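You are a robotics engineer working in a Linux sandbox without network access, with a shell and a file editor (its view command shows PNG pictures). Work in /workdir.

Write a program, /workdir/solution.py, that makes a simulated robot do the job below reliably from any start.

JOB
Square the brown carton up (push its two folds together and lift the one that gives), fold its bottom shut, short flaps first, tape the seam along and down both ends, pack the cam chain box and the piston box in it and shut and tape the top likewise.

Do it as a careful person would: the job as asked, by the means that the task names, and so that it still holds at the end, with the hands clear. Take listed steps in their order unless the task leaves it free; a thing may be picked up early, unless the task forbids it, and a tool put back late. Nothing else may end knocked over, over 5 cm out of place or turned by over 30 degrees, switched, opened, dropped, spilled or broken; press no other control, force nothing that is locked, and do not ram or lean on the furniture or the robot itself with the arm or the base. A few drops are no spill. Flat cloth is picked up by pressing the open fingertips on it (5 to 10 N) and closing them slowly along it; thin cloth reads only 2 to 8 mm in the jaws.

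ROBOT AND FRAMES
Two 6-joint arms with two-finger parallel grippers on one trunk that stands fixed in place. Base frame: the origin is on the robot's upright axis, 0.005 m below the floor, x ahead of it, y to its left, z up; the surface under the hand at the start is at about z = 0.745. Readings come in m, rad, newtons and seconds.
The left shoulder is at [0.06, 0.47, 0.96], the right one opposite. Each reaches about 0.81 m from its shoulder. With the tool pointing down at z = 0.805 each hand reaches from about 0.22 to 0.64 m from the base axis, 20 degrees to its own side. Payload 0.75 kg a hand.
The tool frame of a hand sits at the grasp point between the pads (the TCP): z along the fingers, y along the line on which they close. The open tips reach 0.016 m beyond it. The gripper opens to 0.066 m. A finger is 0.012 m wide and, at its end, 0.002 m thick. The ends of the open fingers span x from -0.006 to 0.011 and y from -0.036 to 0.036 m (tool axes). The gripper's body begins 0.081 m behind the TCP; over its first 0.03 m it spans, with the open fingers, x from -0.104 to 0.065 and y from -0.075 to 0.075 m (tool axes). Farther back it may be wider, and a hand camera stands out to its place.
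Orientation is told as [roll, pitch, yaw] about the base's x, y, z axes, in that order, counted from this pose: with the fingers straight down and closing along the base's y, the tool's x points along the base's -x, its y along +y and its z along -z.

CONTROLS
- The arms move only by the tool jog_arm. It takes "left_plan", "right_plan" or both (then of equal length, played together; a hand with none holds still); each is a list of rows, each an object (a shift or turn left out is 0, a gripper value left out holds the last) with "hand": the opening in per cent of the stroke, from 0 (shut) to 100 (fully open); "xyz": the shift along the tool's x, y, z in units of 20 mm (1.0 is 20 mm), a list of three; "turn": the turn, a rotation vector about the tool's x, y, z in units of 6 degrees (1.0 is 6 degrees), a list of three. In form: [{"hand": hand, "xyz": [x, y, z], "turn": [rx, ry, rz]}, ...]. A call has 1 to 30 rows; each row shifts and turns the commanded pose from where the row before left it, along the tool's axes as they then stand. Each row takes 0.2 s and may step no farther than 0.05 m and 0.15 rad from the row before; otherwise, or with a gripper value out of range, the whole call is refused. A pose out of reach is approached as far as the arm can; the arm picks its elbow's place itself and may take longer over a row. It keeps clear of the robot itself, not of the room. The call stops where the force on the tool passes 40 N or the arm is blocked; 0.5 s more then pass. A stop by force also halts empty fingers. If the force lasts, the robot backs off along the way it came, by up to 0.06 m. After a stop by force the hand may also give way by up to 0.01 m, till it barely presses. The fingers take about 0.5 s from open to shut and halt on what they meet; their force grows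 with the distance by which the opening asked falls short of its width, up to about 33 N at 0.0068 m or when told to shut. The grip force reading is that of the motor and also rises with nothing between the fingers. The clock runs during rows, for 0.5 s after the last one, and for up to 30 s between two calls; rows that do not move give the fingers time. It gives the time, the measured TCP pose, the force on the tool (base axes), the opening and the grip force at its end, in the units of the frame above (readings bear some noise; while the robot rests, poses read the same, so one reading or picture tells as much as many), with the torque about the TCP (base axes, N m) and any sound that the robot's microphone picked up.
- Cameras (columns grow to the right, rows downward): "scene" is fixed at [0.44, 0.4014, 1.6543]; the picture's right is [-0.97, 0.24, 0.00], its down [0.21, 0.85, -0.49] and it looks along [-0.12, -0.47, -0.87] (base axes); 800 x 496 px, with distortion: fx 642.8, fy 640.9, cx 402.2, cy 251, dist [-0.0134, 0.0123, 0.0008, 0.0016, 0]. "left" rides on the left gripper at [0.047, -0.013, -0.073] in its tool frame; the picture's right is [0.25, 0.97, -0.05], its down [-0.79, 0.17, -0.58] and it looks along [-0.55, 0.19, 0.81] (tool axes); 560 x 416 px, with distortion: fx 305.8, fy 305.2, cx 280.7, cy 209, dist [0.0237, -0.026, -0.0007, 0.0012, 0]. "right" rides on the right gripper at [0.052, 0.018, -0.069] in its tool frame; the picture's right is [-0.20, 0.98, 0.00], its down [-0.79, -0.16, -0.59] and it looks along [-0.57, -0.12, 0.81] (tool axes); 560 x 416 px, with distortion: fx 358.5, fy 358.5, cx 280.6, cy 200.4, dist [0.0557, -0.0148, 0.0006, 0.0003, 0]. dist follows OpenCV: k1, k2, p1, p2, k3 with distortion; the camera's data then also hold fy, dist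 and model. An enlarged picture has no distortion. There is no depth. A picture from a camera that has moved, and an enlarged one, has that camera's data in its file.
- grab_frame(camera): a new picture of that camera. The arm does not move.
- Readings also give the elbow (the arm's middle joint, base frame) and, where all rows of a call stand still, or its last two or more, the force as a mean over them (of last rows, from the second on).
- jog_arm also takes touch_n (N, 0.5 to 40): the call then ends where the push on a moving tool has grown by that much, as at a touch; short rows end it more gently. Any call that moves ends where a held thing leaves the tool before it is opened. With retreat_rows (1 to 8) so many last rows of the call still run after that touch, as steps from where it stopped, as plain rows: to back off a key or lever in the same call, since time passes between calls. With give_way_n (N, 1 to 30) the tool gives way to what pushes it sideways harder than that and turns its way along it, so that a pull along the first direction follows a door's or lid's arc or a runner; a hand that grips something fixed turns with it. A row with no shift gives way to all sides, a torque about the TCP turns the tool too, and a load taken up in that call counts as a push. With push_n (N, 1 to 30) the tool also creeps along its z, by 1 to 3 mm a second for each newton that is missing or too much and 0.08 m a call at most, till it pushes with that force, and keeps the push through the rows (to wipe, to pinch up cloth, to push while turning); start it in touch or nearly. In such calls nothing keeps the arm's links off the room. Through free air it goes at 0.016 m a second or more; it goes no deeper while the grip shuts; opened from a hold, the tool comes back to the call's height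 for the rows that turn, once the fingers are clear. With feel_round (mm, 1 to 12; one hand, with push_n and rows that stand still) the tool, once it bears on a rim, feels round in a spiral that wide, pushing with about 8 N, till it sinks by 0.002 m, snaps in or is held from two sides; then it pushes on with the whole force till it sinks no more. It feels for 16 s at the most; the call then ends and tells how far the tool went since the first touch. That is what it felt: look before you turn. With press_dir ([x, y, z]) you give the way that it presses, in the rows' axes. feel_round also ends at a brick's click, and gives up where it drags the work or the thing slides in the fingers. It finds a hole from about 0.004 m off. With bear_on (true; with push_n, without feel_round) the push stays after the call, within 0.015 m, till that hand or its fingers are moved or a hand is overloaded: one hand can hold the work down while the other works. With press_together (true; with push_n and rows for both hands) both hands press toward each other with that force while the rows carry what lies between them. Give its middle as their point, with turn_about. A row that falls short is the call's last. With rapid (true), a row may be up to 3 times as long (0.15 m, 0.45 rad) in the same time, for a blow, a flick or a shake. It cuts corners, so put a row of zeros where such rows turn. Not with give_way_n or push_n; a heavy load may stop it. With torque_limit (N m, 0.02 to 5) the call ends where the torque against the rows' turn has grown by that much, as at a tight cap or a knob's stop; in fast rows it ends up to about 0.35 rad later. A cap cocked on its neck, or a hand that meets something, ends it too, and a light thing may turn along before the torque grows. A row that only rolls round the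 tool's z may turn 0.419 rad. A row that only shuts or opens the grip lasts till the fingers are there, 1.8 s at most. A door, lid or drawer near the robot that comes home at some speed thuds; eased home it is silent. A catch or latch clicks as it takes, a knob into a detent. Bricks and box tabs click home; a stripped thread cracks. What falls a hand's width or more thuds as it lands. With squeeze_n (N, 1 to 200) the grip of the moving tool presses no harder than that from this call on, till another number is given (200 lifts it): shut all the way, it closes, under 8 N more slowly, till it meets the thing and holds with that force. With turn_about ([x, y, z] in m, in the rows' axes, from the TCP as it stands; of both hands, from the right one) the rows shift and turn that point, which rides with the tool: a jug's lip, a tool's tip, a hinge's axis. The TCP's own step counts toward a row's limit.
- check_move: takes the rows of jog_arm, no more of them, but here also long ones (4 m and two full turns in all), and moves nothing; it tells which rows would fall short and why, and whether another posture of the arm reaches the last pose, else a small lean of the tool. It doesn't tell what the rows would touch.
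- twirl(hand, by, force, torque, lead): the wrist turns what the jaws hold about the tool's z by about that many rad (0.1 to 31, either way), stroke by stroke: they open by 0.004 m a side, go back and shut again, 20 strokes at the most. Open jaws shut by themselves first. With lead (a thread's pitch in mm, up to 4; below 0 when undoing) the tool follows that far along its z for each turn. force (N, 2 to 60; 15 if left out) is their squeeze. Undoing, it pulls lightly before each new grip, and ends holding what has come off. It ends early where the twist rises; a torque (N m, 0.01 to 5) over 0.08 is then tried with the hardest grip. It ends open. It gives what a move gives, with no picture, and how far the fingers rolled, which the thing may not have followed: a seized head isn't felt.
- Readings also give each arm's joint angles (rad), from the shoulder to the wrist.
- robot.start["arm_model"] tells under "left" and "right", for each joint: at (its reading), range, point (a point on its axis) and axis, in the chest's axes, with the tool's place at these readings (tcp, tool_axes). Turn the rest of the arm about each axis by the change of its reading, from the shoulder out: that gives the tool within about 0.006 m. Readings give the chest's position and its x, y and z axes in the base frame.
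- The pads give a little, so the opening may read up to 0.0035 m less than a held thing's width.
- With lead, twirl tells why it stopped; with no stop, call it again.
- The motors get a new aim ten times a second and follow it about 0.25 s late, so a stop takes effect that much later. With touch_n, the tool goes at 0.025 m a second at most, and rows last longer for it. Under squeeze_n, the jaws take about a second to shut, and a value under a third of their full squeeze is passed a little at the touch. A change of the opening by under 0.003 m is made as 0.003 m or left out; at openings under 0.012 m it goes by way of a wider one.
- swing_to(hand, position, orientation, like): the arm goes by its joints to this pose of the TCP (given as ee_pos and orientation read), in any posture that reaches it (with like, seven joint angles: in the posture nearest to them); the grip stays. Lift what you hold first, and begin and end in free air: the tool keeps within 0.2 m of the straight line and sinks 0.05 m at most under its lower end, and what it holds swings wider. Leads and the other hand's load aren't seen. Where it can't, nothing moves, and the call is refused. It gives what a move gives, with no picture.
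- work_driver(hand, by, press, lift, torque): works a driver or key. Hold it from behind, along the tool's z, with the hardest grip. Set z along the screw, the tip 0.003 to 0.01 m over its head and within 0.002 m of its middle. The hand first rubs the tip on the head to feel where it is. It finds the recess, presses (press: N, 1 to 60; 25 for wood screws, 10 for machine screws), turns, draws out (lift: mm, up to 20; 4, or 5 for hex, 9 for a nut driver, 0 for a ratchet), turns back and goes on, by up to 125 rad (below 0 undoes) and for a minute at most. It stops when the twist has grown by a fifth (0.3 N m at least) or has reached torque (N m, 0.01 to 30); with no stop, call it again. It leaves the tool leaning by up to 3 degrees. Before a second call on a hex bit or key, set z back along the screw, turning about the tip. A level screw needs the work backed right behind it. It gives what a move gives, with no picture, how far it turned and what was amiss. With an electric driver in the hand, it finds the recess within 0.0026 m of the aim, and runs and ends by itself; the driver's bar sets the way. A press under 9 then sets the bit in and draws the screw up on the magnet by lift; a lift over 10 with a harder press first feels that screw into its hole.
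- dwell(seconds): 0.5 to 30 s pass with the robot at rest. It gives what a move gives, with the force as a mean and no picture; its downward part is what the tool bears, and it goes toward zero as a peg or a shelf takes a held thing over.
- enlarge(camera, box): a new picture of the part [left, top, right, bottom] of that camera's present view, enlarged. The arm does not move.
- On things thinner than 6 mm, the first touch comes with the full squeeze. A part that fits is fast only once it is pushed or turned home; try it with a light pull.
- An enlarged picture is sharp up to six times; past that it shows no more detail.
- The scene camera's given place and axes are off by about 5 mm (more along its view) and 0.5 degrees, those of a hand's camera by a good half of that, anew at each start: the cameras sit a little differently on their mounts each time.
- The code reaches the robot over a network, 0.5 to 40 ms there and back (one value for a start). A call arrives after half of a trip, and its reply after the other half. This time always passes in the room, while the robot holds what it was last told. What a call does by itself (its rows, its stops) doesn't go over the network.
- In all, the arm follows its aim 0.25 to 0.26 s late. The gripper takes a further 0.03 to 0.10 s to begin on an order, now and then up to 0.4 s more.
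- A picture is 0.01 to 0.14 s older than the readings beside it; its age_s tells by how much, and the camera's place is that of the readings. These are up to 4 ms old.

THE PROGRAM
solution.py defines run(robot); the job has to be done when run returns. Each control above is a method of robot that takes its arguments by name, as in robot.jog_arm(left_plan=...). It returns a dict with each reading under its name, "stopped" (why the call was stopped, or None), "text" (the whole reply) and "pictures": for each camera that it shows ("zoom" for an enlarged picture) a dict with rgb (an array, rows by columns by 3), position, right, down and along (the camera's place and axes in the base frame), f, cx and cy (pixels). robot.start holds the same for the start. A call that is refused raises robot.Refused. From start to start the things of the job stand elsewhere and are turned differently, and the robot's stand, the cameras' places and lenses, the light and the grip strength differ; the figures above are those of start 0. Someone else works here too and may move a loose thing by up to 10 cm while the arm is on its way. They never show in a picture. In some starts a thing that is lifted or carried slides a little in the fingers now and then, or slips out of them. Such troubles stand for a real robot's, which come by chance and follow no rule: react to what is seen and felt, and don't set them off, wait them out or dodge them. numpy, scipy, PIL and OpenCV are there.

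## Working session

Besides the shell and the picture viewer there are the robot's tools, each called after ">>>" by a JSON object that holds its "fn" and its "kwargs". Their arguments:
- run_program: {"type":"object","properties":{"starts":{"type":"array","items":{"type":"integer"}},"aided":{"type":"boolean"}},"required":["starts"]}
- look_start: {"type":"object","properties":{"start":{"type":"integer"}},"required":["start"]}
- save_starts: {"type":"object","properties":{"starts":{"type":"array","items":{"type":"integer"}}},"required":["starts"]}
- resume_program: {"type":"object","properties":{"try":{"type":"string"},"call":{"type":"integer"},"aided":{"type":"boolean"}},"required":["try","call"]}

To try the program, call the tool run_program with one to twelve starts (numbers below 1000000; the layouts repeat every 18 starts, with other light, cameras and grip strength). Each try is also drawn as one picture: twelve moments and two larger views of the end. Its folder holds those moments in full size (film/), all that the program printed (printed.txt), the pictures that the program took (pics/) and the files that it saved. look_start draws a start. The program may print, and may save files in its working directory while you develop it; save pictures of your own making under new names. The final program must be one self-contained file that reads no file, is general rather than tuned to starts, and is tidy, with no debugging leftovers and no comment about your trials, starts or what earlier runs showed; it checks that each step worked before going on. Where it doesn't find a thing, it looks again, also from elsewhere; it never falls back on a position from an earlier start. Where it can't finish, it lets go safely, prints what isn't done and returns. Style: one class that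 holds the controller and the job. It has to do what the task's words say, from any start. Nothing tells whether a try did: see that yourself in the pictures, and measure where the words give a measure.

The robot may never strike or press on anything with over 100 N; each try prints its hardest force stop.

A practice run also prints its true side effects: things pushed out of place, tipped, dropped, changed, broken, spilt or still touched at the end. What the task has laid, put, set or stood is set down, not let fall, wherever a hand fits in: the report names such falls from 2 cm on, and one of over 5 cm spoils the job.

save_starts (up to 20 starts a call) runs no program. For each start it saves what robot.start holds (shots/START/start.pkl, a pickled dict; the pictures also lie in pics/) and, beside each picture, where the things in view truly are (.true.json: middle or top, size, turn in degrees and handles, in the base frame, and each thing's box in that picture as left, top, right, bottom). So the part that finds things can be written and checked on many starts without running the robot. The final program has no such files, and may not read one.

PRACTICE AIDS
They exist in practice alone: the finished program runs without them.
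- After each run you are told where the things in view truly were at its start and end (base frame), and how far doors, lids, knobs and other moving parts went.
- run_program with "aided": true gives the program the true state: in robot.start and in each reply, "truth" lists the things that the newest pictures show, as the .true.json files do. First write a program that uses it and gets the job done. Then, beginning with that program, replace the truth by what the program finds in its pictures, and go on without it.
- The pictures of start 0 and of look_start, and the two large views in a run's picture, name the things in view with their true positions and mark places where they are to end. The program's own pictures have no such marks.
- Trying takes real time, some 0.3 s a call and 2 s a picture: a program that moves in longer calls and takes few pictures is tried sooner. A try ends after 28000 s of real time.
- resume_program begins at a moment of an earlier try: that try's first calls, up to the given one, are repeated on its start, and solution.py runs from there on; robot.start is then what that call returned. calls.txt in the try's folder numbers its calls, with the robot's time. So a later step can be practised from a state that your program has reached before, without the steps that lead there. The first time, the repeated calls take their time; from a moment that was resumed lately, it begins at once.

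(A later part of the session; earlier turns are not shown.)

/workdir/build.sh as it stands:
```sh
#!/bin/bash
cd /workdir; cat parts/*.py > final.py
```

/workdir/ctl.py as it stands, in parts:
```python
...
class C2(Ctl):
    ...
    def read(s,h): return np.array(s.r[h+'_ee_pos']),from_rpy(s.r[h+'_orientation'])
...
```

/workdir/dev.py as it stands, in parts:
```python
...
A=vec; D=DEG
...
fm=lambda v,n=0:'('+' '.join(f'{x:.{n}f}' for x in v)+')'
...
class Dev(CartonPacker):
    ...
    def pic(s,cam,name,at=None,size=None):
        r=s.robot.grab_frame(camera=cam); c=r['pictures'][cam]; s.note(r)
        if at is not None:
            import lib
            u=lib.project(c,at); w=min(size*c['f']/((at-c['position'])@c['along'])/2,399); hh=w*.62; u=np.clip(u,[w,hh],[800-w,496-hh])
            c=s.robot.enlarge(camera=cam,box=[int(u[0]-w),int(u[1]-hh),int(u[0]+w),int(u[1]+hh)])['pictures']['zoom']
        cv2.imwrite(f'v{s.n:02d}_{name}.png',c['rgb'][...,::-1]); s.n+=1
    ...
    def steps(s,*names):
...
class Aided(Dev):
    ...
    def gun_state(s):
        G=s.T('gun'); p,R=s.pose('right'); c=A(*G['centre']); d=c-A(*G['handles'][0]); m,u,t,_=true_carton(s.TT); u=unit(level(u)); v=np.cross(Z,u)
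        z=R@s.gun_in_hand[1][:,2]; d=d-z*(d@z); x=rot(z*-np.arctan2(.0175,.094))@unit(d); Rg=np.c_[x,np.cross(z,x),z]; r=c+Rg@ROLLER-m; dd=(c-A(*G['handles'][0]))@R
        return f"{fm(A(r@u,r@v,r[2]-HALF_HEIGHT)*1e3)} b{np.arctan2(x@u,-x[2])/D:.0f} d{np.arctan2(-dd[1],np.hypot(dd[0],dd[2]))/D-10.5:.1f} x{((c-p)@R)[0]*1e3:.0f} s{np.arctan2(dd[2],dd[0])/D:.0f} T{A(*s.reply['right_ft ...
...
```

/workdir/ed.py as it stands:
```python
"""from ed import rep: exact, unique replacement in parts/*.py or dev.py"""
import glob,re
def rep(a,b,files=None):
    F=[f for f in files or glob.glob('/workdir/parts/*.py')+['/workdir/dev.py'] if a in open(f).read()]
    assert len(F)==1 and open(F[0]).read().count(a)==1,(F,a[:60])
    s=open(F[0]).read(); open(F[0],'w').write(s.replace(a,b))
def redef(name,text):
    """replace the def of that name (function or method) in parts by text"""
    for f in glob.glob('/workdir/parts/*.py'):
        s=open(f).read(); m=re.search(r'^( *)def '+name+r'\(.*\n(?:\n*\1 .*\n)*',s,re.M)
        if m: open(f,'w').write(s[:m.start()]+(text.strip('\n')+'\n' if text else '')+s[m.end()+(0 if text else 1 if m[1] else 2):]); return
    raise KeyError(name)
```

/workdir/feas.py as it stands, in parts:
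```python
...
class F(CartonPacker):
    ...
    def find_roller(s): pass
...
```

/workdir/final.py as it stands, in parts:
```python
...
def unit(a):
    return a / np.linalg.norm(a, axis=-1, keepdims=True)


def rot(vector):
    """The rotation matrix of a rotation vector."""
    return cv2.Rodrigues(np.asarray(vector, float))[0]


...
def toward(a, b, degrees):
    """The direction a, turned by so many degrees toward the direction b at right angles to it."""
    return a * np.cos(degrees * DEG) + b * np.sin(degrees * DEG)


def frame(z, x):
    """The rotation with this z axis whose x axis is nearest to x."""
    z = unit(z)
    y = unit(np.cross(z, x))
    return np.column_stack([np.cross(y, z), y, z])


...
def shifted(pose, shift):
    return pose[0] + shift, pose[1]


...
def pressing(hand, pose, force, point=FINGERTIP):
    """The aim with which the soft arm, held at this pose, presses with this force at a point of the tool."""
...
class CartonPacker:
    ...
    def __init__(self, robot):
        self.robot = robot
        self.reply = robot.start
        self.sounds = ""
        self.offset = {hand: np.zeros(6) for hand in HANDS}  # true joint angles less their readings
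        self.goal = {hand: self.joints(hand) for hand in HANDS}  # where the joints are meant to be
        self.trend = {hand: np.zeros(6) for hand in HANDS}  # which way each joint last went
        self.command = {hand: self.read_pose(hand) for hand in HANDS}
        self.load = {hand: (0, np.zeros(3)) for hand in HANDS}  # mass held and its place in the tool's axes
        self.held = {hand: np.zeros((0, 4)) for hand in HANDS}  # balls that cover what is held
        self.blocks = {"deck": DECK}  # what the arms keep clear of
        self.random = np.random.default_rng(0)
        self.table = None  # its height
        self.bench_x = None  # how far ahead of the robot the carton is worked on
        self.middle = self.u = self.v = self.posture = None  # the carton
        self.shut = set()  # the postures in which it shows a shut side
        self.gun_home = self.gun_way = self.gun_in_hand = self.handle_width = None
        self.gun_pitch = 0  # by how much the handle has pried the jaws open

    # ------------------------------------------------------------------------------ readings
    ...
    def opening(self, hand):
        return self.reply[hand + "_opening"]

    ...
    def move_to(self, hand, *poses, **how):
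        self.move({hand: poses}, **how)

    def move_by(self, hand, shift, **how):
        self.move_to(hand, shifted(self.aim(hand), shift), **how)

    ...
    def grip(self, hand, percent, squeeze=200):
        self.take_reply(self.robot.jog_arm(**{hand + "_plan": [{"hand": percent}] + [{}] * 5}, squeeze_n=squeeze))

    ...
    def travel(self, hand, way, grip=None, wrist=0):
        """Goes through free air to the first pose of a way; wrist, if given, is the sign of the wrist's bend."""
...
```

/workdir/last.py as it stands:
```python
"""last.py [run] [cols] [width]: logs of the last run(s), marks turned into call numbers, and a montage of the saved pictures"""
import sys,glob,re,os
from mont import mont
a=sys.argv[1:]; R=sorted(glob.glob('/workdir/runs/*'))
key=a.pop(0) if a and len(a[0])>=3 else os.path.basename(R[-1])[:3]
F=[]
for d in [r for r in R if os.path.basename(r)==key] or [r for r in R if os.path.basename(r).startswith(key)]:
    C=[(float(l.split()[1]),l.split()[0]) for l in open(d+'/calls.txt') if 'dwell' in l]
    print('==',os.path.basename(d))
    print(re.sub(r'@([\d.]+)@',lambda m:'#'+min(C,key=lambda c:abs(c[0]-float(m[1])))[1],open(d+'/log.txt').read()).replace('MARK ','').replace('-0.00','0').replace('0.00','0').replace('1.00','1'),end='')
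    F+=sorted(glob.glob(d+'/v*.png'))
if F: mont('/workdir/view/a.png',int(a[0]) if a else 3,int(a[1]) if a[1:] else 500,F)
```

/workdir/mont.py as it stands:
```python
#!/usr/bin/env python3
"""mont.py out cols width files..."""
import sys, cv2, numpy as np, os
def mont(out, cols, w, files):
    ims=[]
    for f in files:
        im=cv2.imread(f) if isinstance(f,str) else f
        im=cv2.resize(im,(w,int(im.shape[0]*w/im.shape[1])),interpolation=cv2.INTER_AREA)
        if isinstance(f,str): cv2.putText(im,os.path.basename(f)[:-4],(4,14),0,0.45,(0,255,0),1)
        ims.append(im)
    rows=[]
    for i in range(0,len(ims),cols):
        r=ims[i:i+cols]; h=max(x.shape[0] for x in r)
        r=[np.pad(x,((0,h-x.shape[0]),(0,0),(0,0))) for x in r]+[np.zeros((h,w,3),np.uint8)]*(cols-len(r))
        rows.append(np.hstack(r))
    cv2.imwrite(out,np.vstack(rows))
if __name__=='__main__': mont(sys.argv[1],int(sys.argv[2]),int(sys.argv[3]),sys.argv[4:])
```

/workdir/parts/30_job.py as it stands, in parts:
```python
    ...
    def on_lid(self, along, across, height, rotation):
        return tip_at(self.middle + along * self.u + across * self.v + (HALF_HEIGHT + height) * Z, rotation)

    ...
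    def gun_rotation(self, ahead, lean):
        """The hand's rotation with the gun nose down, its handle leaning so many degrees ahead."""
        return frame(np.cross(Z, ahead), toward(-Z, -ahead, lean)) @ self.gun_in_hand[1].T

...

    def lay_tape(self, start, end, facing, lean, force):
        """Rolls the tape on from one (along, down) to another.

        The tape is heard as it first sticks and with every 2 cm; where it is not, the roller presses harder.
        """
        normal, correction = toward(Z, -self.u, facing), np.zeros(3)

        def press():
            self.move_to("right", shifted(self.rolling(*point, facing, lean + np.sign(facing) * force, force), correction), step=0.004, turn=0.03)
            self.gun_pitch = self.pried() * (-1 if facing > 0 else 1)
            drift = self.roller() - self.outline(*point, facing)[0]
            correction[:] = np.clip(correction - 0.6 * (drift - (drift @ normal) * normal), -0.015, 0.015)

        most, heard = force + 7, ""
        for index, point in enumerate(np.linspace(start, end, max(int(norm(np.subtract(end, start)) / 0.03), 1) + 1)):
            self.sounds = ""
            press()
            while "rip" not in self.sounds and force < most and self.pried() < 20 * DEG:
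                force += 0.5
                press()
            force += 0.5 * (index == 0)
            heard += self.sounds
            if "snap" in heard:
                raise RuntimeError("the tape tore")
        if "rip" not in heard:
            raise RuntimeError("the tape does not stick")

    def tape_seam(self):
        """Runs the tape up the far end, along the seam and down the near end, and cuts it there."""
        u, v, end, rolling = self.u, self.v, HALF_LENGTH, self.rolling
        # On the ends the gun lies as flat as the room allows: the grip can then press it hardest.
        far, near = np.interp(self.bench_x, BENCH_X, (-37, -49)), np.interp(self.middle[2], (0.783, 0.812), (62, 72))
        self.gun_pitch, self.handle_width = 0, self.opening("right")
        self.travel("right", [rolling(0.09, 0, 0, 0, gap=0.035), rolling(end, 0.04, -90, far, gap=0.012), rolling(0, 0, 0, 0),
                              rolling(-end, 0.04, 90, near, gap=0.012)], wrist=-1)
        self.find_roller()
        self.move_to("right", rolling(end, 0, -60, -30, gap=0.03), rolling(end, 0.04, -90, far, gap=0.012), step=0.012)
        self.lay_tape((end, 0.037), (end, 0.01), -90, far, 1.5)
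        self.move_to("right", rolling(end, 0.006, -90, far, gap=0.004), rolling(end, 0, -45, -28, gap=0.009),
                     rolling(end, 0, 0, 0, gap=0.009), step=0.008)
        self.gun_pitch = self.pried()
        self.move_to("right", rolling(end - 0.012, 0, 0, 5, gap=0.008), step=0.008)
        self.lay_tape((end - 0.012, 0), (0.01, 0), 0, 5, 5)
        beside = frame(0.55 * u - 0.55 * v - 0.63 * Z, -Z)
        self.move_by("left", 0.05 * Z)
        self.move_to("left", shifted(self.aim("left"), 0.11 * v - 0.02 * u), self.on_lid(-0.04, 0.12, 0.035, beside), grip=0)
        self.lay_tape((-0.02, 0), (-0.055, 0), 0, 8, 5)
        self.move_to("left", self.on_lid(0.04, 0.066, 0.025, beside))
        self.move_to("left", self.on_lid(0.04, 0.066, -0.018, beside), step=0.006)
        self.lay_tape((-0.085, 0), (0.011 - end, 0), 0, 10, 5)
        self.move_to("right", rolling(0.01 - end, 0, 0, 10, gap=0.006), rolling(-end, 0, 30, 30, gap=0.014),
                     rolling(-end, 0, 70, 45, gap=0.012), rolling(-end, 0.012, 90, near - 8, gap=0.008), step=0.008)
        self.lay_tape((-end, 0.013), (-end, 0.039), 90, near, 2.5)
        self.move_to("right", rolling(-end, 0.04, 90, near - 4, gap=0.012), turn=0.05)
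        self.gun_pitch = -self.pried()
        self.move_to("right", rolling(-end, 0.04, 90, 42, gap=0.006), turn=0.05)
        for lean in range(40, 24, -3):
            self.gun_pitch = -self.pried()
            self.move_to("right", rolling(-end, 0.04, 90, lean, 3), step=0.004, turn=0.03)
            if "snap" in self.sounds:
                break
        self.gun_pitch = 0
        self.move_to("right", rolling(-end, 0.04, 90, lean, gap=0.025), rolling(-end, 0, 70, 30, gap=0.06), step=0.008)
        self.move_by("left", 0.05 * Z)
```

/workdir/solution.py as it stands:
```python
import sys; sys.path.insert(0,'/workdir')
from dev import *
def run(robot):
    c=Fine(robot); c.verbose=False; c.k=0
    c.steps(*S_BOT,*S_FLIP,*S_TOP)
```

```bash
cd /workdir && python3 last.py 3 450 | cut -c1-110
```

```text
== 070_start14
from 067_start14
   grasp (55 -14 -10) -2.5 -16.3 
   1 (152 2 -41) b-46 d-0.0 x55 s-2 T-0.19 o21.8   r(2 2 1)13N t[93 90 90 90] (384 -68 800)-49 
   2 (136 1 -39) b-47 d0.6 x55 s-3 T-0.28 o21.9   r(3 -0 1)24N  
   3 (137 -3 -46) b-46 d1.8 x55 s-3 T-0.41 o22.1   r(2 -0 1)4N  
   4 (136 -3 -46) b-47 d1.8 x55 s-3 T-0.49 o22.1   r(3 -0 1)13N  
   5 (136 -1 -46) b-47 d2.2 x55 s-3 T-0.54 o22.1   r(4 1 1)13N  
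   6 (137 -1 -48) b-47 d2.8 x55 s-3 T-0.53 o22.2   r(4 0 2)8N  
   7 (137 -1 -52) b-45 d5.6 x54 s-3 T-0.54 o22.7   r(4 1 3)8N  
   8 (136 -2 -51) b-45 d9.9 x54 s-2 T-0.65 o24.2   r(4 0 1)24N  
   9 (136 -2 -49) b-45 d15.8 x52 s-2 T-0.83 o25.9   r(5 -0 1)16N  r
   10 (136 -3 -26) b-44 d21.9 x50 s-2 T-1.05 o28.5   r(6 -2 -2)20N  r
   11 (51 4 35) b-21 d0.9 x65 s3 T-0.08 o21.8   r(-2 1 -3)20N  snap
   12 (108 7 11) b4 d-0.2 x66 s3 T0.11 o21.9   r(-2 1 1)18N t[93 91 90 90] 
   13 (109 11 11) b5 d-0.4 x65 s2 T0.17 o21.9   r(-2 0 25)15N  
   14 (109 7 12) b4 d-1.0 x65 s4 T0.36 o22.1   r(-0 -1 27)13N  
   15 (108 7 11) b3 d-2.1 x65 s4 T0.33 o22.1   r(2 -1 28)18N  
   16 (109 6 11) b3 d-2.2 x66 s4 T0.11 o22.2   r(2 -1 30)18N  
   17 (108 6 11) b4 d-0.5 x64 s4 T0.03 o21.9   r(2 -1 31)19N  
   18 (109 7 11) b4 d-1.1 x64 s4 T0.32 o22.1   r(2 -1 33)20N  
   19 (108 6 12) b4 d-1.7 x64 s4 T0.34 o22.1   r(2 -1 34)20N t[94 91 90 90] 
   20 (109 6 11) b4 d-1.1 x63 s4 T0.13 o22.1   r(2 -1 35)20N t[94 92 90 90] 
   21 (110 6 11) b5 d-0.7 x63 s4 T0.16 o22.1   r(1 -1 37)22N  
   22 (109 7 11) b4 d-1.3 x63 s4 T0.26 o22.1   r(1 2 38)21N  
   23 (106 6 12) b3 d-2.1 x59 s4 T0.19 o22.2   r(2 1 36)23N t[95 92 90 90] 
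   24 (107 6 11) b4 d-0.5 x59 s4 T-0.02 o21.9   r(3 1 38)24N  
   25 (108 7 11) b4 d-1.3 x58 s3 T0.32 o22.1   r(1 2 39)20N  
   26 (109 7 11) b5 d-1.2 x58 s4 T0.34 o22.1   r(2 2 40)25N  
   27 (109 6 11) b5 d-1.0 x57 s4 T0.17 o22.2   r(2 2 40)24N  
   28 (80 0 12) b7 d0.5 x53 s4 T-0.11 o21.9   r(2 -2 40)18N  
   29 (70 7 11) b14 d6.4 x49 s2 T-0.40 o23.2   r(1 2 37)21N  
   30 (54 5 11) b25 d21.3 x39 s4 T-0.95 o28.5   r(1 3 29)18N  
FAIL tape_seam the tape does not stick [767, 750]
   l(6 -2 21)17N r(1 3 29)18N  
```

```bash
cd /workdir && grep -h -A14 snap runs/044_start14/log.txt | cut -c1-120; for r in 036 037 038 039 042 043; do echo $r; grep -n -i -E "snap|rip" runs/${r}_start14/log.txt | cut -c1-140 | tail -8; done
```

```text
   26 roller(-79 4 11) b50 in(62 -20 -5)(91 -26 -2)   r(2 0 10)20N  snap
   27 roller(-97 5 11) b52 in(62 -18 -5)(91 -24 -1)   r(1 1 11)21N  
   28 roller(-109 5 11) b52 in(63 -16 -5)(92 -20 -1)   r(3 1 14)7N  
   29 roller(-91 6 10) b57 in(63 -18 -5)(93 -23 -2)   r(-0 -1 18)10N  r
   30 roller(-76 4 11) b64 in(58 -25 -6)(89 -34 -2)   r(-1 -1 22)10N  r
   31 roller(-63 5 10) b70 in(53 -30 -6)(84 -44 -2)   r(-2 -1 24)12N  
   32 roller(-58 4 10) b73 in(52 -32 -6)(83 -47 -2)   r(-2 -1 24)11N  r
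   33 roller(-42 6 11) b67 in(50 -35 -5)(81 -51 -1)   r(-4 -2 28)18N  r
FAIL tape_seam a move was stopped (stopped in row 5 (right hand): the arm was blocked; the commanded pose is now the mea
   l(0 -0 0)4N r(-0 -0 2)4N t[0 0 2 0] 
036
27:NOTE heard: rip, rip
037
16:NOTE heard: rip
21:NOTE heard: rip, rip, rip, rip
25:NOTE heard: rip
29:NOTE heard: rip
32:NOTE heard: rip
36:NOTE heard: rip
39:NOTE heard: rip
44:NOTE heard: rip
038
8:NOTE heard: rip
9:NOTE heard: rip, rip
10:NOTE heard: rip
13:NOTE heard: rip, rip, rip, rip
16:NOTE heard: rip
22:NOTE heard: rip
28:NOTE heard: snap
039
4:NOTE heard: rip
9:NOTE heard: rip
10:NOTE heard: rip
11:NOTE heard: rip, rip, rip
14:NOTE heard: rip, rip, rip, rip
17:NOTE heard: rip, rip
23:NOTE heard: rip
29:NOTE heard: snap
042
043
32:  711 r(-3 -1 24)11N (381 -24 884)-48 snaprrr
```

View /workdir/view/a.png

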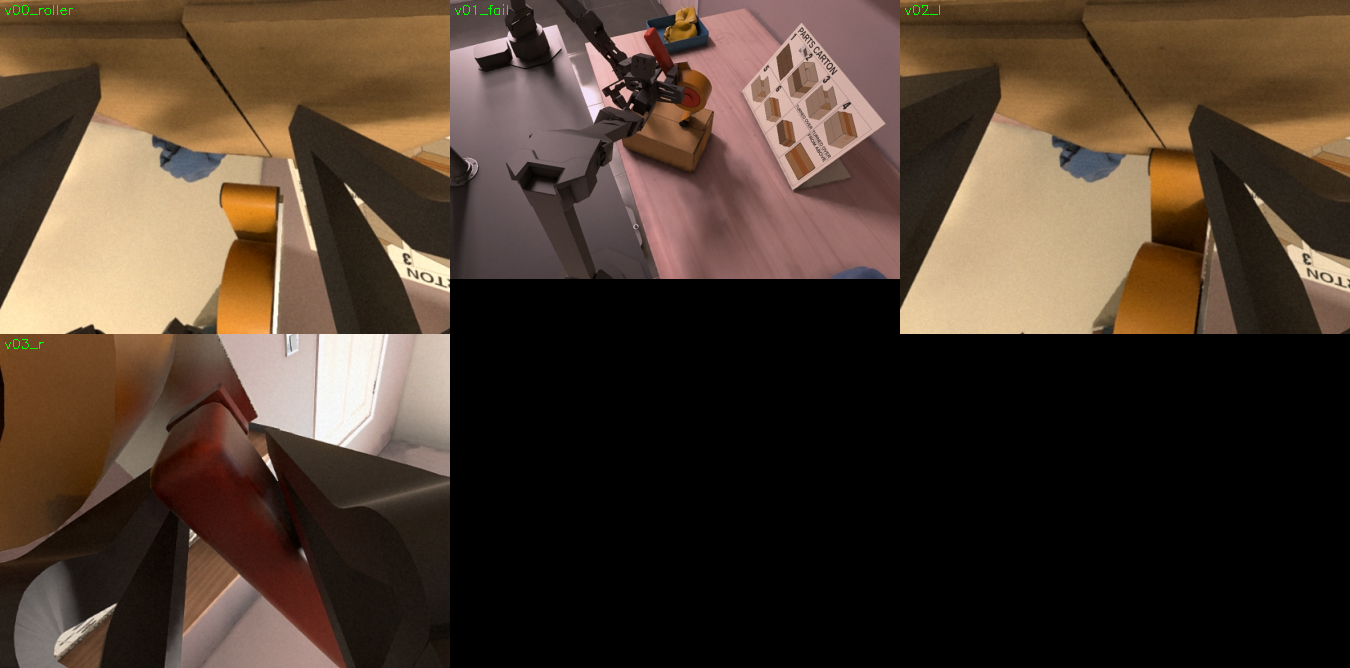

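```bash
cd /workdir && python3 - <<'E'
from ed import rep,redef
redef('outline','')
redef('roller','')
redef('rolling','''
    def rolling(self, along, down, facing, lean, force=0, gap=0, pried=0):
        """The pose with the gun's roller pressing with this force on the carton's outline along the seam.

        The point lies so far along u from the middle and down from the lid. The surface there faces so many
        degrees from up toward -u, the way that the gun goes. The aim allows for how the arm and the grip give.
        """
        normal = toward(Z, -self.u, facing)
        bank = 0.14 * max(facing, 0) * DEG if self.posture == "top up" else 0  # lifts the gripper clear of the deck
        roller = self.middle + along * self.u + bank * (0.025 - down) * self.v + (HALF_HEIGHT - down) * Z
        rotation = rot(-bank * self.u) @ self.gun_rotation(-self.u, lean)
        point = self.gun_in_hand[0] + self.gun_in_hand[1] @ ROLLER
        pose = roller + (ROLLER_RADIUS + gap) * normal - rotation @ point, rotation
        pitch = pried - np.cross(rotation @ point, force * normal - 1.4 * Z) @ self.v / GRIP_STIFFNESS
        position, rotation = pressing("right", pose, -force * normal, point)
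        return position, rotation @ rot(pitch * Z)
''')
redef('pried','''
    def pried(self, facing):
        """The angle by which the handle has twisted the jaws open while the gun presses on an end."""
        wider = self.opening("right") - self.handle_width
        return -np.sign(facing) * np.interp(wider, (0.0002, 0.0009, 0.004, 0.0076), (0, 4.5, 14, 23)) * DEG
''')
redef('lay_tape','''
    def stick(self, along, down, facing, lean, force):
        """Dabs the roller on till the tape is heard to stick: ever harder, then to either side. Gives the force.

        On the ends the dab slants downward, since friction then helps the grip.
        """
        sunk, slant = (0.005, 0.006) if facing else (0, 0)
        gun = self.gun_in_hand
        for swerve in (0, 4, -4):
            self.gun_in_hand = tuple(rot(swerve * DEG * Y) @ part for part in gun)
            pried = 0
            for push in np.arange(force, 6.6, 0.5):
                self.sounds = ""
                self.hover = self.rolling(along, down - sunk - slant, facing, lean, gap=0.006)
                self.move_to("right", self.hover, self.rolling(along, down - sunk, facing, lean, push, pried=pried), step=0.004, turn=0.03)
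                if "rip" in self.sounds:
                    return push
                pried, (position, rotation) = self.pried(facing), self.pose("right")
                if abs(pried) > 12 * DEG:
                    break
                if facing:
                    roller = position + rotation @ rot(-pried * Z) @ (gun[0] + gun[1] @ ROLLER)
                    sunk += 0.7 * (self.middle[2] + HALF_HEIGHT - roller[2] - down)
        raise RuntimeError("the tape does not stick")

    def roll_on(self, *places):
        """Rolls the tape on along the lid; it is heard with every 2 cm."""
        for along in places:
            self.sounds = ""
            self.move_to("right", self.rolling(along, 0, 0, 8, 5), step=0.004)
            if "rip" not in self.sounds:
                self.stick(along, 0, 0, 8, 5.5)
''')
s=open('parts/30_job.py').read(); s=s[:s.index('    def tape_seam')]+'''    def tape_seam(self):
        """Runs the tape up the far end, along the seam and down the near end, and cuts it there."""
        u, v, end, rolling = self.u, self.v, HALF_LENGTH, self.rolling
        # On the ends the gun lies as flat as the room allows: the grip can then press it hardest.
        far, near = np.interp(self.bench_x, BENCH_X, (-40, -56)), np.interp(self.middle[2], (0.783, 0.812), (64, 74))
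        self.handle_width = self.opening("right")
        self.travel("right", [rolling(0.09, 0, 0, 0, gap=0.035), rolling(end, 0.04, -90, far, gap=0.012), rolling(0, 0, 0, 0),
                              rolling(-end, 0.04, 90, near, gap=0.012)], wrist=-1)
        self.find_roller()
        self.move_to("right", rolling(end, 0, -60, -30, gap=0.03), rolling(end, 0.025, -90, far, gap=0.012), step=0.012)
        force = self.stick(end, 0.043, -90, far, 2.5)
        self.move_to("right", self.hover, step=0.006)
        self.stick(end, 0.015, -90, far, force)
        self.move_to("right", self.hover, rolling(end, 0, -45, -28, gap=0.009), rolling(end, 0, 0, 0, gap=0.012),
                     rolling(end - 0.012, 0, 0, 8, gap=0.012), step=0.008)
        self.find_roller()
        self.stick(end - 0.012, 0, 0, 8, 5)
        self.roll_on(0.078, 0.044, 0.01)
        beside = frame(0.55 * u - 0.55 * v - 0.63 * Z, -Z)
        self.move_by("left", 0.05 * Z)
        self.move_to("left", shifted(self.aim("left"), 0.11 * v - 0.02 * u), self.on_lid(-0.04, 0.12, 0.035, beside), grip=0)
        self.roll_on(-0.022, -0.055)
        self.move_to("left", self.on_lid(0.04, 0.066, 0.025, beside))
        self.move_to("left", self.on_lid(0.04, 0.066, -0.018, beside), step=0.006)
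        self.roll_on(-0.085, 0.009 - end)
        self.move_to("right", rolling(0.01 - end, 0, 0, 10, gap=0.006), rolling(-end, 0, 30, 30, gap=0.014),
                     rolling(-end, 0, 70, 50, gap=0.012), step=0.008)
        force = self.stick(-end, 0.015, 90, near, 2.5)
        self.move_to("right", self.hover, step=0.006)
        self.stick(-end, 0.043, 90, near, force)
        self.move_to("right", self.hover, rolling(-end, 0.035, 90, 42, gap=0.008), step=0.008, turn=0.05)
        for lean in range(40, 24, -3):
            self.move_to("right", rolling(-end, 0.038, 90, lean, 2.5, pried=self.pried(90)), step=0.004, turn=0.03)
            if "snap" in self.sounds:
                break
        self.move_to("right", rolling(-end, 0.035, 90, lean, gap=0.025), rolling(-end, 0, 70, 30, gap=0.06), step=0.008)
        self.move_by("left", 0.05 * Z)
'''
open('parts/30_job.py','w').write(s)
rep("        self.gun_pitch = 0  # by how much the handle has pried the jaws open\n","        self.hover = None  # the pose from which the roller was last dabbed on\n")
rep("z=R@s.gun_in_hand[1][:,2]; d=d-z*(d@z);","z=unit(np.cross(d,-R[:,1]));")
E
python3 dry.py 067 270
```

```text
 tape_seam  r.arm:4 l.Fm:12; put_gun_back  r.table:-19 r.gun:-26;dry ok
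```

>>> {"fn": "resume_program", "kwargs": {"try": "067_start14", "call": 270, "aided": true}}

```text
start 14: the program ran to its end; ended at 895 s after 36 calls; force stops 0; side effects: parts carton front top is still touched; carton gun is still touched; picture: runs/071_start14/film.png
truly, at the start (base frame, m): brown carton middle [0.39, -0.14, 0.749], turned -87.0 degrees; cam chain box middle [0.37, 0.198, 0.761], turned -102.0 degrees; brown carton inside top [0.346, -0.142, 0.836], turned -87.0 degrees; piston box middle [0.479, 0.224, 0.773], turned -32.0 degrees; brown carton left wall middle [0.389, -0.105, 0.756], turned to 2.0 degrees (shut 90.0, open 0.0); brown carton left bottom flap middle [0.299, -0.109, 0.756], turned to 0.0 degrees (shut 90.0, open 0.0); brown carton front bottom flap middle [0.297, -0.145, 0.749], turned to 0.0 degrees (shut 90.0, open 0.0); brown carton left top flap middle [0.479, -0.101, 0.756], turned to 0.0 degrees (shut 90.0, open 0.0); brown carton front top flap middle [0.484, -0.136, 0.749], turned to 0.0 degrees (shut 90.0, open 0.0); brown carton back wall middle [0.398, -0.31, 0.759], turned to 178.0 degrees (shut 90.0, open 0.0); brown carton back bottom flap middle [0.305, -0.314, 0.759], turned to 0.0 degrees (shut 90.0, open 0.0); brown carton back top flap middle [0.492, -0.306, 0.759], turned to 0.0 degrees (shut 90.0, open 0.0); brown carton right wall middle [0.4, -0.345, 0.752], turned to 2.0 degrees (shut 90.0, open 0.0); brown carton right bottom flap middle [0.31, -0.349, 0.752], turned to -0.0 degrees (shut 90.0, open 0.0); brown carton right top flap middle [0.49, -0.341, 0.752], turned to -0.0 degrees (shut 90.0, open 0.0); red tape gun middle [0.438, -0.503, 0.776], turned -14.0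 degrees
truly, at the end (base frame, m): brown carton middle [0.448, -0.009, 0.8], turned -49.0 degrees; brown carton front top flap middle [0.415, -0.038, 0.85], turned to 90.3 degrees (shut 90.0, open 0.0); brown carton right top flap middle [0.435, -0.129, 0.846], turned to 90.8 degrees (shut 90.0, open 0.0); red tape gun middle [0.245, 0.135, 0.917], turned -49.0 degrees; brown carton back top flap middle [0.354, -0.1, 0.85], turned to 90.2 degrees (shut 90.0, open 0.0); brown carton right wall middle [0.465, -0.16, 0.8], turned to 87.9 degrees (shut 90.0, open 0.0); brown carton left top flap middle [0.334, -0.008, 0.844], turned to 93.2 degrees (shut 90.0, open 0.0); brown carton back wall middle [0.321, -0.128, 0.8], turned to 92.1 degrees (shut 90.0, open 0.0); brown carton left wall middle [0.304, 0.023, 0.8], turned to 87.9 degrees (shut 90.0, open 0.0); carton leaflet middle [0.775, -0.204, 0.88], turned -101.0 degrees
truly, parts that move: brown carton left wall turns from 90 (shut) to 0 (open) degrees: 2 at the start, 2 to 87.9 on the way, 87.9 at the end; brown carton left bottom flap turns from 90 (shut) to 0 (open) degrees: 0 at the start, 0 to 0 on the way, 0 at the end; brown carton front bottom flap turns from 90 (shut) to 0 (open) degrees: 0 at the start, 0 to 0 on the way, 0 at the end; brown carton left top flap turns from 90 (shut) to 0 (open) degrees: 0 at the start, 0 to 93.2 on the way, 93.2 at the end; brown carton front top flap turns from 90 (shut) to 0 (open) degrees: 0 at the start, 0 to 90.4 on the way, 90.3 at the end; brown carton back wall turns from 90 (shut) to 0 (open) degrees: 178 at the start, 92.1 to 178 on the way, 92.1 at the end; brown carton back bottom flap turns from 90 (shut) to 0 (open) degrees: 0 at the start, 0 to 0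 on the way, 0 at the end; brown carton back top flap turns from 90 (shut) to 0 (open) degrees: 0 at the start, 0 to 90.3 on the way, 90.2 at the end
```

```bash
cd /workdir && python3 last.py 2 600 | cut -c1-110
```

```text
== 071_start14
from 067_start14
   grasp (55 -14 -10) -2.7 -16.9 
   1 (151 2 -28) b-51 d0.6 x55 s-3 T-0.21 o21.8   r(1 2 1)13N t[93 90 90 90] (384 -68 800)-49 
   2 (137 -3 -46) b-50 d1.6 x55 s-4 T-0.36 o22.1   r(4 -0 1)8N  
   3 (137 -2 -48) b-50 d2.3 x54 s-4 T-0.39 o22.2   r(5 0 2)7N  
   4 (138 -3 -54) b-49 d4.1 x54 s-3 T-0.55 o22.6   r(6 -1 1)7N  
   5 (137 -3 -47) b-50 d5.0 x54 s-3 T-0.64 o22.7   r(8 -1 3)7N  r
   6 (154 -3 -55) b-45 d6.3 x54 s-3 T-0.13 o23.0   r(-1 1 -0)15N  
   7 (137 -4 -29) b-47 d6.2 x54 s-4 T-0.33 o23.0   r(2 -0 0)4N  
   8 (136 -1 -15) b-50 d7.2 x54 s-3 T-0.68 o23.4   r(9 -2 1)8N  r
   9 (124 20 19) b0 d0.6 x59 s3 T0 o21.8   r(-1 1 -3)21N  
   10 (111 19 17) b8 d0.6 x58 s3 T0.07 o21.8   r(-2 1 -5)19N  
   grasp (58 -15 -6) 3.5 -18.6 
   11 (110 2 11) b8 d0.2 x58 s3 T0.10 o21.8   r(-2 2 16)12N  r
   12 (80 -1 11) b9 d-0.1 x59 s3 T-0.07 o21.8   r(-0 0 16)12N t[93 91 90 90] r
   13 (47 2 11) b9 d-0.1 x59 s3 T-0.09 o21.8   r(1 3 16)13N  rr
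   14 (11 1 11) b8 d-0.2 x58 s3 T-0.10 o21.8   r(0 3 16)13N  rr
   15 (-22 -0 11) b8 d-0.2 x59 s2 T-0.13 o21.8   r(-0 2 16)13N  r
   16 (-54 -0 11) b8 d-0.5 x58 s3 T-0.08 o21.8   r(-0 1 16)13N  rr
   17 (-84 -1 11) b8 d-0.4 x59 s3 T-0.08 o21.8   r(-0 1 16)13N  rr
   18 (-113 1 11) b9 d0.1 x58 s3 T-0.05 o21.8   r(-0 0 16)15N  r
   19 (-154 22 1) b48 d-1.2 x58 s9 T0.28 o21.9   r(-3 -2 -0)23N  
   20 (-141 49 -28) b65 d-3.9 x58 s17 T0.53 o22.4   r(-4 -2 -0)29N  
   21 (-141 46 -29) b64 d-6.9 x59 s16 T0.63 o23.0   r(-5 -2 1)31N  
   22 (-140 42 -27) b64 d-10.0 x60 s16 T0.79 o24.2   r(-6 -3 2)27N  
   23 (-139 40 -26) b64 d-13.2 x61 s16 T0.83 o25.0   r(-7 -3 4)23N  
   24 (-137 33 -30) b64 d-16.3 x62 s15 T0.97 o26.1   r(-7 -5 3)32N  
   25 (-162 43 -65) b52 d-16.6 x63 s15 T0.43 o26.1   r(-0 0 -1)29N  
   26 (-159 18 -57) b55 d-16.1 x62 s15 T0.39 o26.1   r(-0 -0 1)31N  
FAIL tape_seam the tape does not stick [777, 740]
   l(6 -1 21)14N r(-0 -0 1)31N  
```

```bash
cd /workdir && cat > solution.py <<'E'
import sys; sys.path.insert(0,'/workdir')
from dev import *
class T(Aided):
    def at(s,lean,bank): return A(.4,-.1,1.05),rot(-bank*D*s.u)@s.gun_rotation(-s.u,lean)
    def st(s):
        G=s.T('gun'); p,R=s.pose('right'); c=A(*G['centre']); dd=(c-A(*G['handles'][0]))@R
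        return f"d{np.arctan2(-dd[1],np.hypot(dd[0],dd[2]))/D-10.5:.0f} s{np.arctan2(dd[2],dd[0])/D:.0f} {fm((c-p)@R*1e3)}"
    def go(s):
        s.verbose=False; s.u=rot(-48*D*Z)@X
        s.travel('right',[s.at(10,0),s.at(70,0)],wrist=-1)
        for k,(l,b) in enumerate(((10,0),(-50,0),(10,0),(70,0),(70,6),(70,12),(10,12),(70,12),(70,20),(70,30),(70,45),(70,0),(70,-12),(70,-25),(10,0))):
            s.move_to('right',s.at(l,b))
            if not s.DRY: print(l,b,s.st(),end=' | ')
            if k in (0,3,10): s.pic('right',f'k{k}')
def run(robot):
    c=T(robot); c.done=()
    c.steps('go')
E
python3 dry.py 066_start12 14
```

```text
from 066_start12
  File "/workdir/solution.py", line 17, in run
  File "/workdir/dev.py", line 90, in steps
  File "/workdir/solution.py", line 12, in go
  File "/workdir/final.py", line 348, in move_to
  File "/workdir/dev.py", line 66, in move
  File "/workdir/final.py", line 344, in move
RuntimeError: a move leads out of reach
```

>>> {"fn": "resume_program", "kwargs": {"try": "066_start12", "call": 14, "aided": true}}

```text
start 12: the program ran to its end; ended at 52 s after 15 calls; force stops 0; side effects: carton gun is still touched; picture: runs/072_start12/film.png
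truly, at the start (base frame, m): brown carton middle [0.467, -0.086, 0.747], turned -106.0 degrees; cam chain box middle [0.379, 0.217, 0.759], turned 36.0 degrees; brown carton inside top [0.424, -0.073, 0.833], turned -106.0 degrees; piston box middle [0.533, 0.221, 0.771], turned 130.0 degrees; brown carton front bottom flap middle [0.377, -0.06, 0.747], turned to 0.0 degrees (shut 90.0, open 0.0); brown carton left bottom flap middle [0.39, -0.027, 0.754], turned to 0.0 degrees (shut 90.0, open 0.0); brown carton left wall middle [0.477, -0.052, 0.754], turned to 2.0 degrees (shut 90.0, open 0.0); brown carton back bottom flap middle [0.329, -0.222, 0.757], turned to 0.0 degrees (shut 90.0, open 0.0); brown carton back wall middle [0.419, -0.249, 0.757], turned to 178.0 degrees (shut 90.0, open 0.0); brown carton front top flap middle [0.557, -0.113, 0.747], turned to 0.0 degrees (shut 90.0, open 0.0); brown carton left top flap middle [0.563, -0.078, 0.754], turned to 0.0 degrees (shut 90.0, open 0.0); brown carton back top flap middle [0.509, -0.276, 0.757], turned to 0.0 degrees (shut 90.0, open 0.0); carton leaflet middle [0.777, -0.001, 0.878], turned -102.0 degrees; red tape gun middle [0.502, -0.473, 0.774], turned 0.0 degrees
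truly, at the end (base frame, m): brown carton middle [0.467, -0.086, 0.747], turned -106.0 degrees; cam chain box middle [0.379, 0.217, 0.759], turned 36.0 degrees; brown carton inside top [0.424, -0.073, 0.833], turned -106.0 degrees; piston box middle [0.533, 0.221, 0.771], turned 130.0 degrees; red tape gun middle [0.443, -0.13, 1.049], turned -47.0 degrees; brown carton left bottom flap middle [0.39, -0.027, 0.754], turned to 0.0 degrees (shut 90.0, open 0.0); brown carton front bottom flap middle [0.377, -0.06, 0.747], turned to 0.0 degrees (shut 90.0, open 0.0); brown carton left wall middle [0.477, -0.052, 0.754], turned to 2.0 degrees (shut 90.0, open 0.0); brown carton back bottom flap middle [0.329, -0.222, 0.757], turned to 0.0 degrees (shut 90.0, open 0.0); brown carton back wall middle [0.419, -0.249, 0.757], turned to 178.0 degrees (shut 90.0, open 0.0); brown carton left top flap middle [0.563, -0.078, 0.754], turned to 0.0 degrees (shut 90.0, open 0.0); brown carton front top flap middle [0.557, -0.113, 0.747], turned to 0.0 degrees (shut 90.0, open 0.0); brown carton back top flap middle [0.509, -0.276, 0.757], turned to 0.0 degrees (shut 90.0, open 0.0); yellow towel middle [0.652, 0.494, 0.774], its own corners [[0.619, 0.5, 0.75], [0.56, 0.426, 0.761], [0.667, 0.424, 0.751], [0.729, 0.615, 0.778]], 25% lying open; blue towel tub middle [0.629, 0.498, 0.773], turned -91.0 degrees; carton leaflet middle [0.777, -0.001, 0.878], turned -102.0 degrees
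truly, parts that move: brown carton front bottom flap turns from 90 (shut) to 0 (open) degrees: 0 at the start, 0 to 0 on the way, 0 at the end; brown carton left bottom flap turns from 90 (shut) to 0 (open) degrees: 0 at the start, 0 to 0 on the way, 0 at the end; brown carton left wall turns from 90 (shut) to 0 (open) degrees: 2 at the start, 2 to 2 on the way, 2 at the end; brown carton back bottom flap turns from 90 (shut) to 0 (open) degrees: 0 at the start, 0 to 0 on the way, 0 at the end; brown carton back wall turns from 90 (shut) to 0 (open) degrees: 178 at the start, 178 to 178 on the way, 178 at the end; brown carton front top flap turns from 90 (shut) to 0 (open) degrees: 0 at the start, 0 to 0 on the way, 0 at the end; brown carton left top flap turns from 90 (shut) to 0 (open) degrees: 0 at the start, 0 to 0 on the way, 0 at the end; brown carton back top flap turns from 90 (shut) to 0 (open) degrees: 0 at the start, 0 to 0 on the way, 0 at the end
```

```bash
cd /workdir && python3 last.py 3 500
```

```text
== 072_start12
from 066_start12
10 0 d0 s4 (42 -17 8) | -50 0 d-0 s4 (45 -13 8) | 10 0 d0 s4 (43 -17 8) | 70 0 d-0 s4 (44 -20 8) | 70 6 d0 s3 (43 -20 7) | 70 12 d0 s4 (43 -21 7) | 10 12 d0 s3 (43 -16 6) | 70 12 d0 s8 (46 -21 10) | 70 20 d-0 s9 (46 -20 10) | FAIL go a move leads out of reach [12, 348, 66, 344]
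   l(1 1 -0)14N r(1 2 -1)14N  
```

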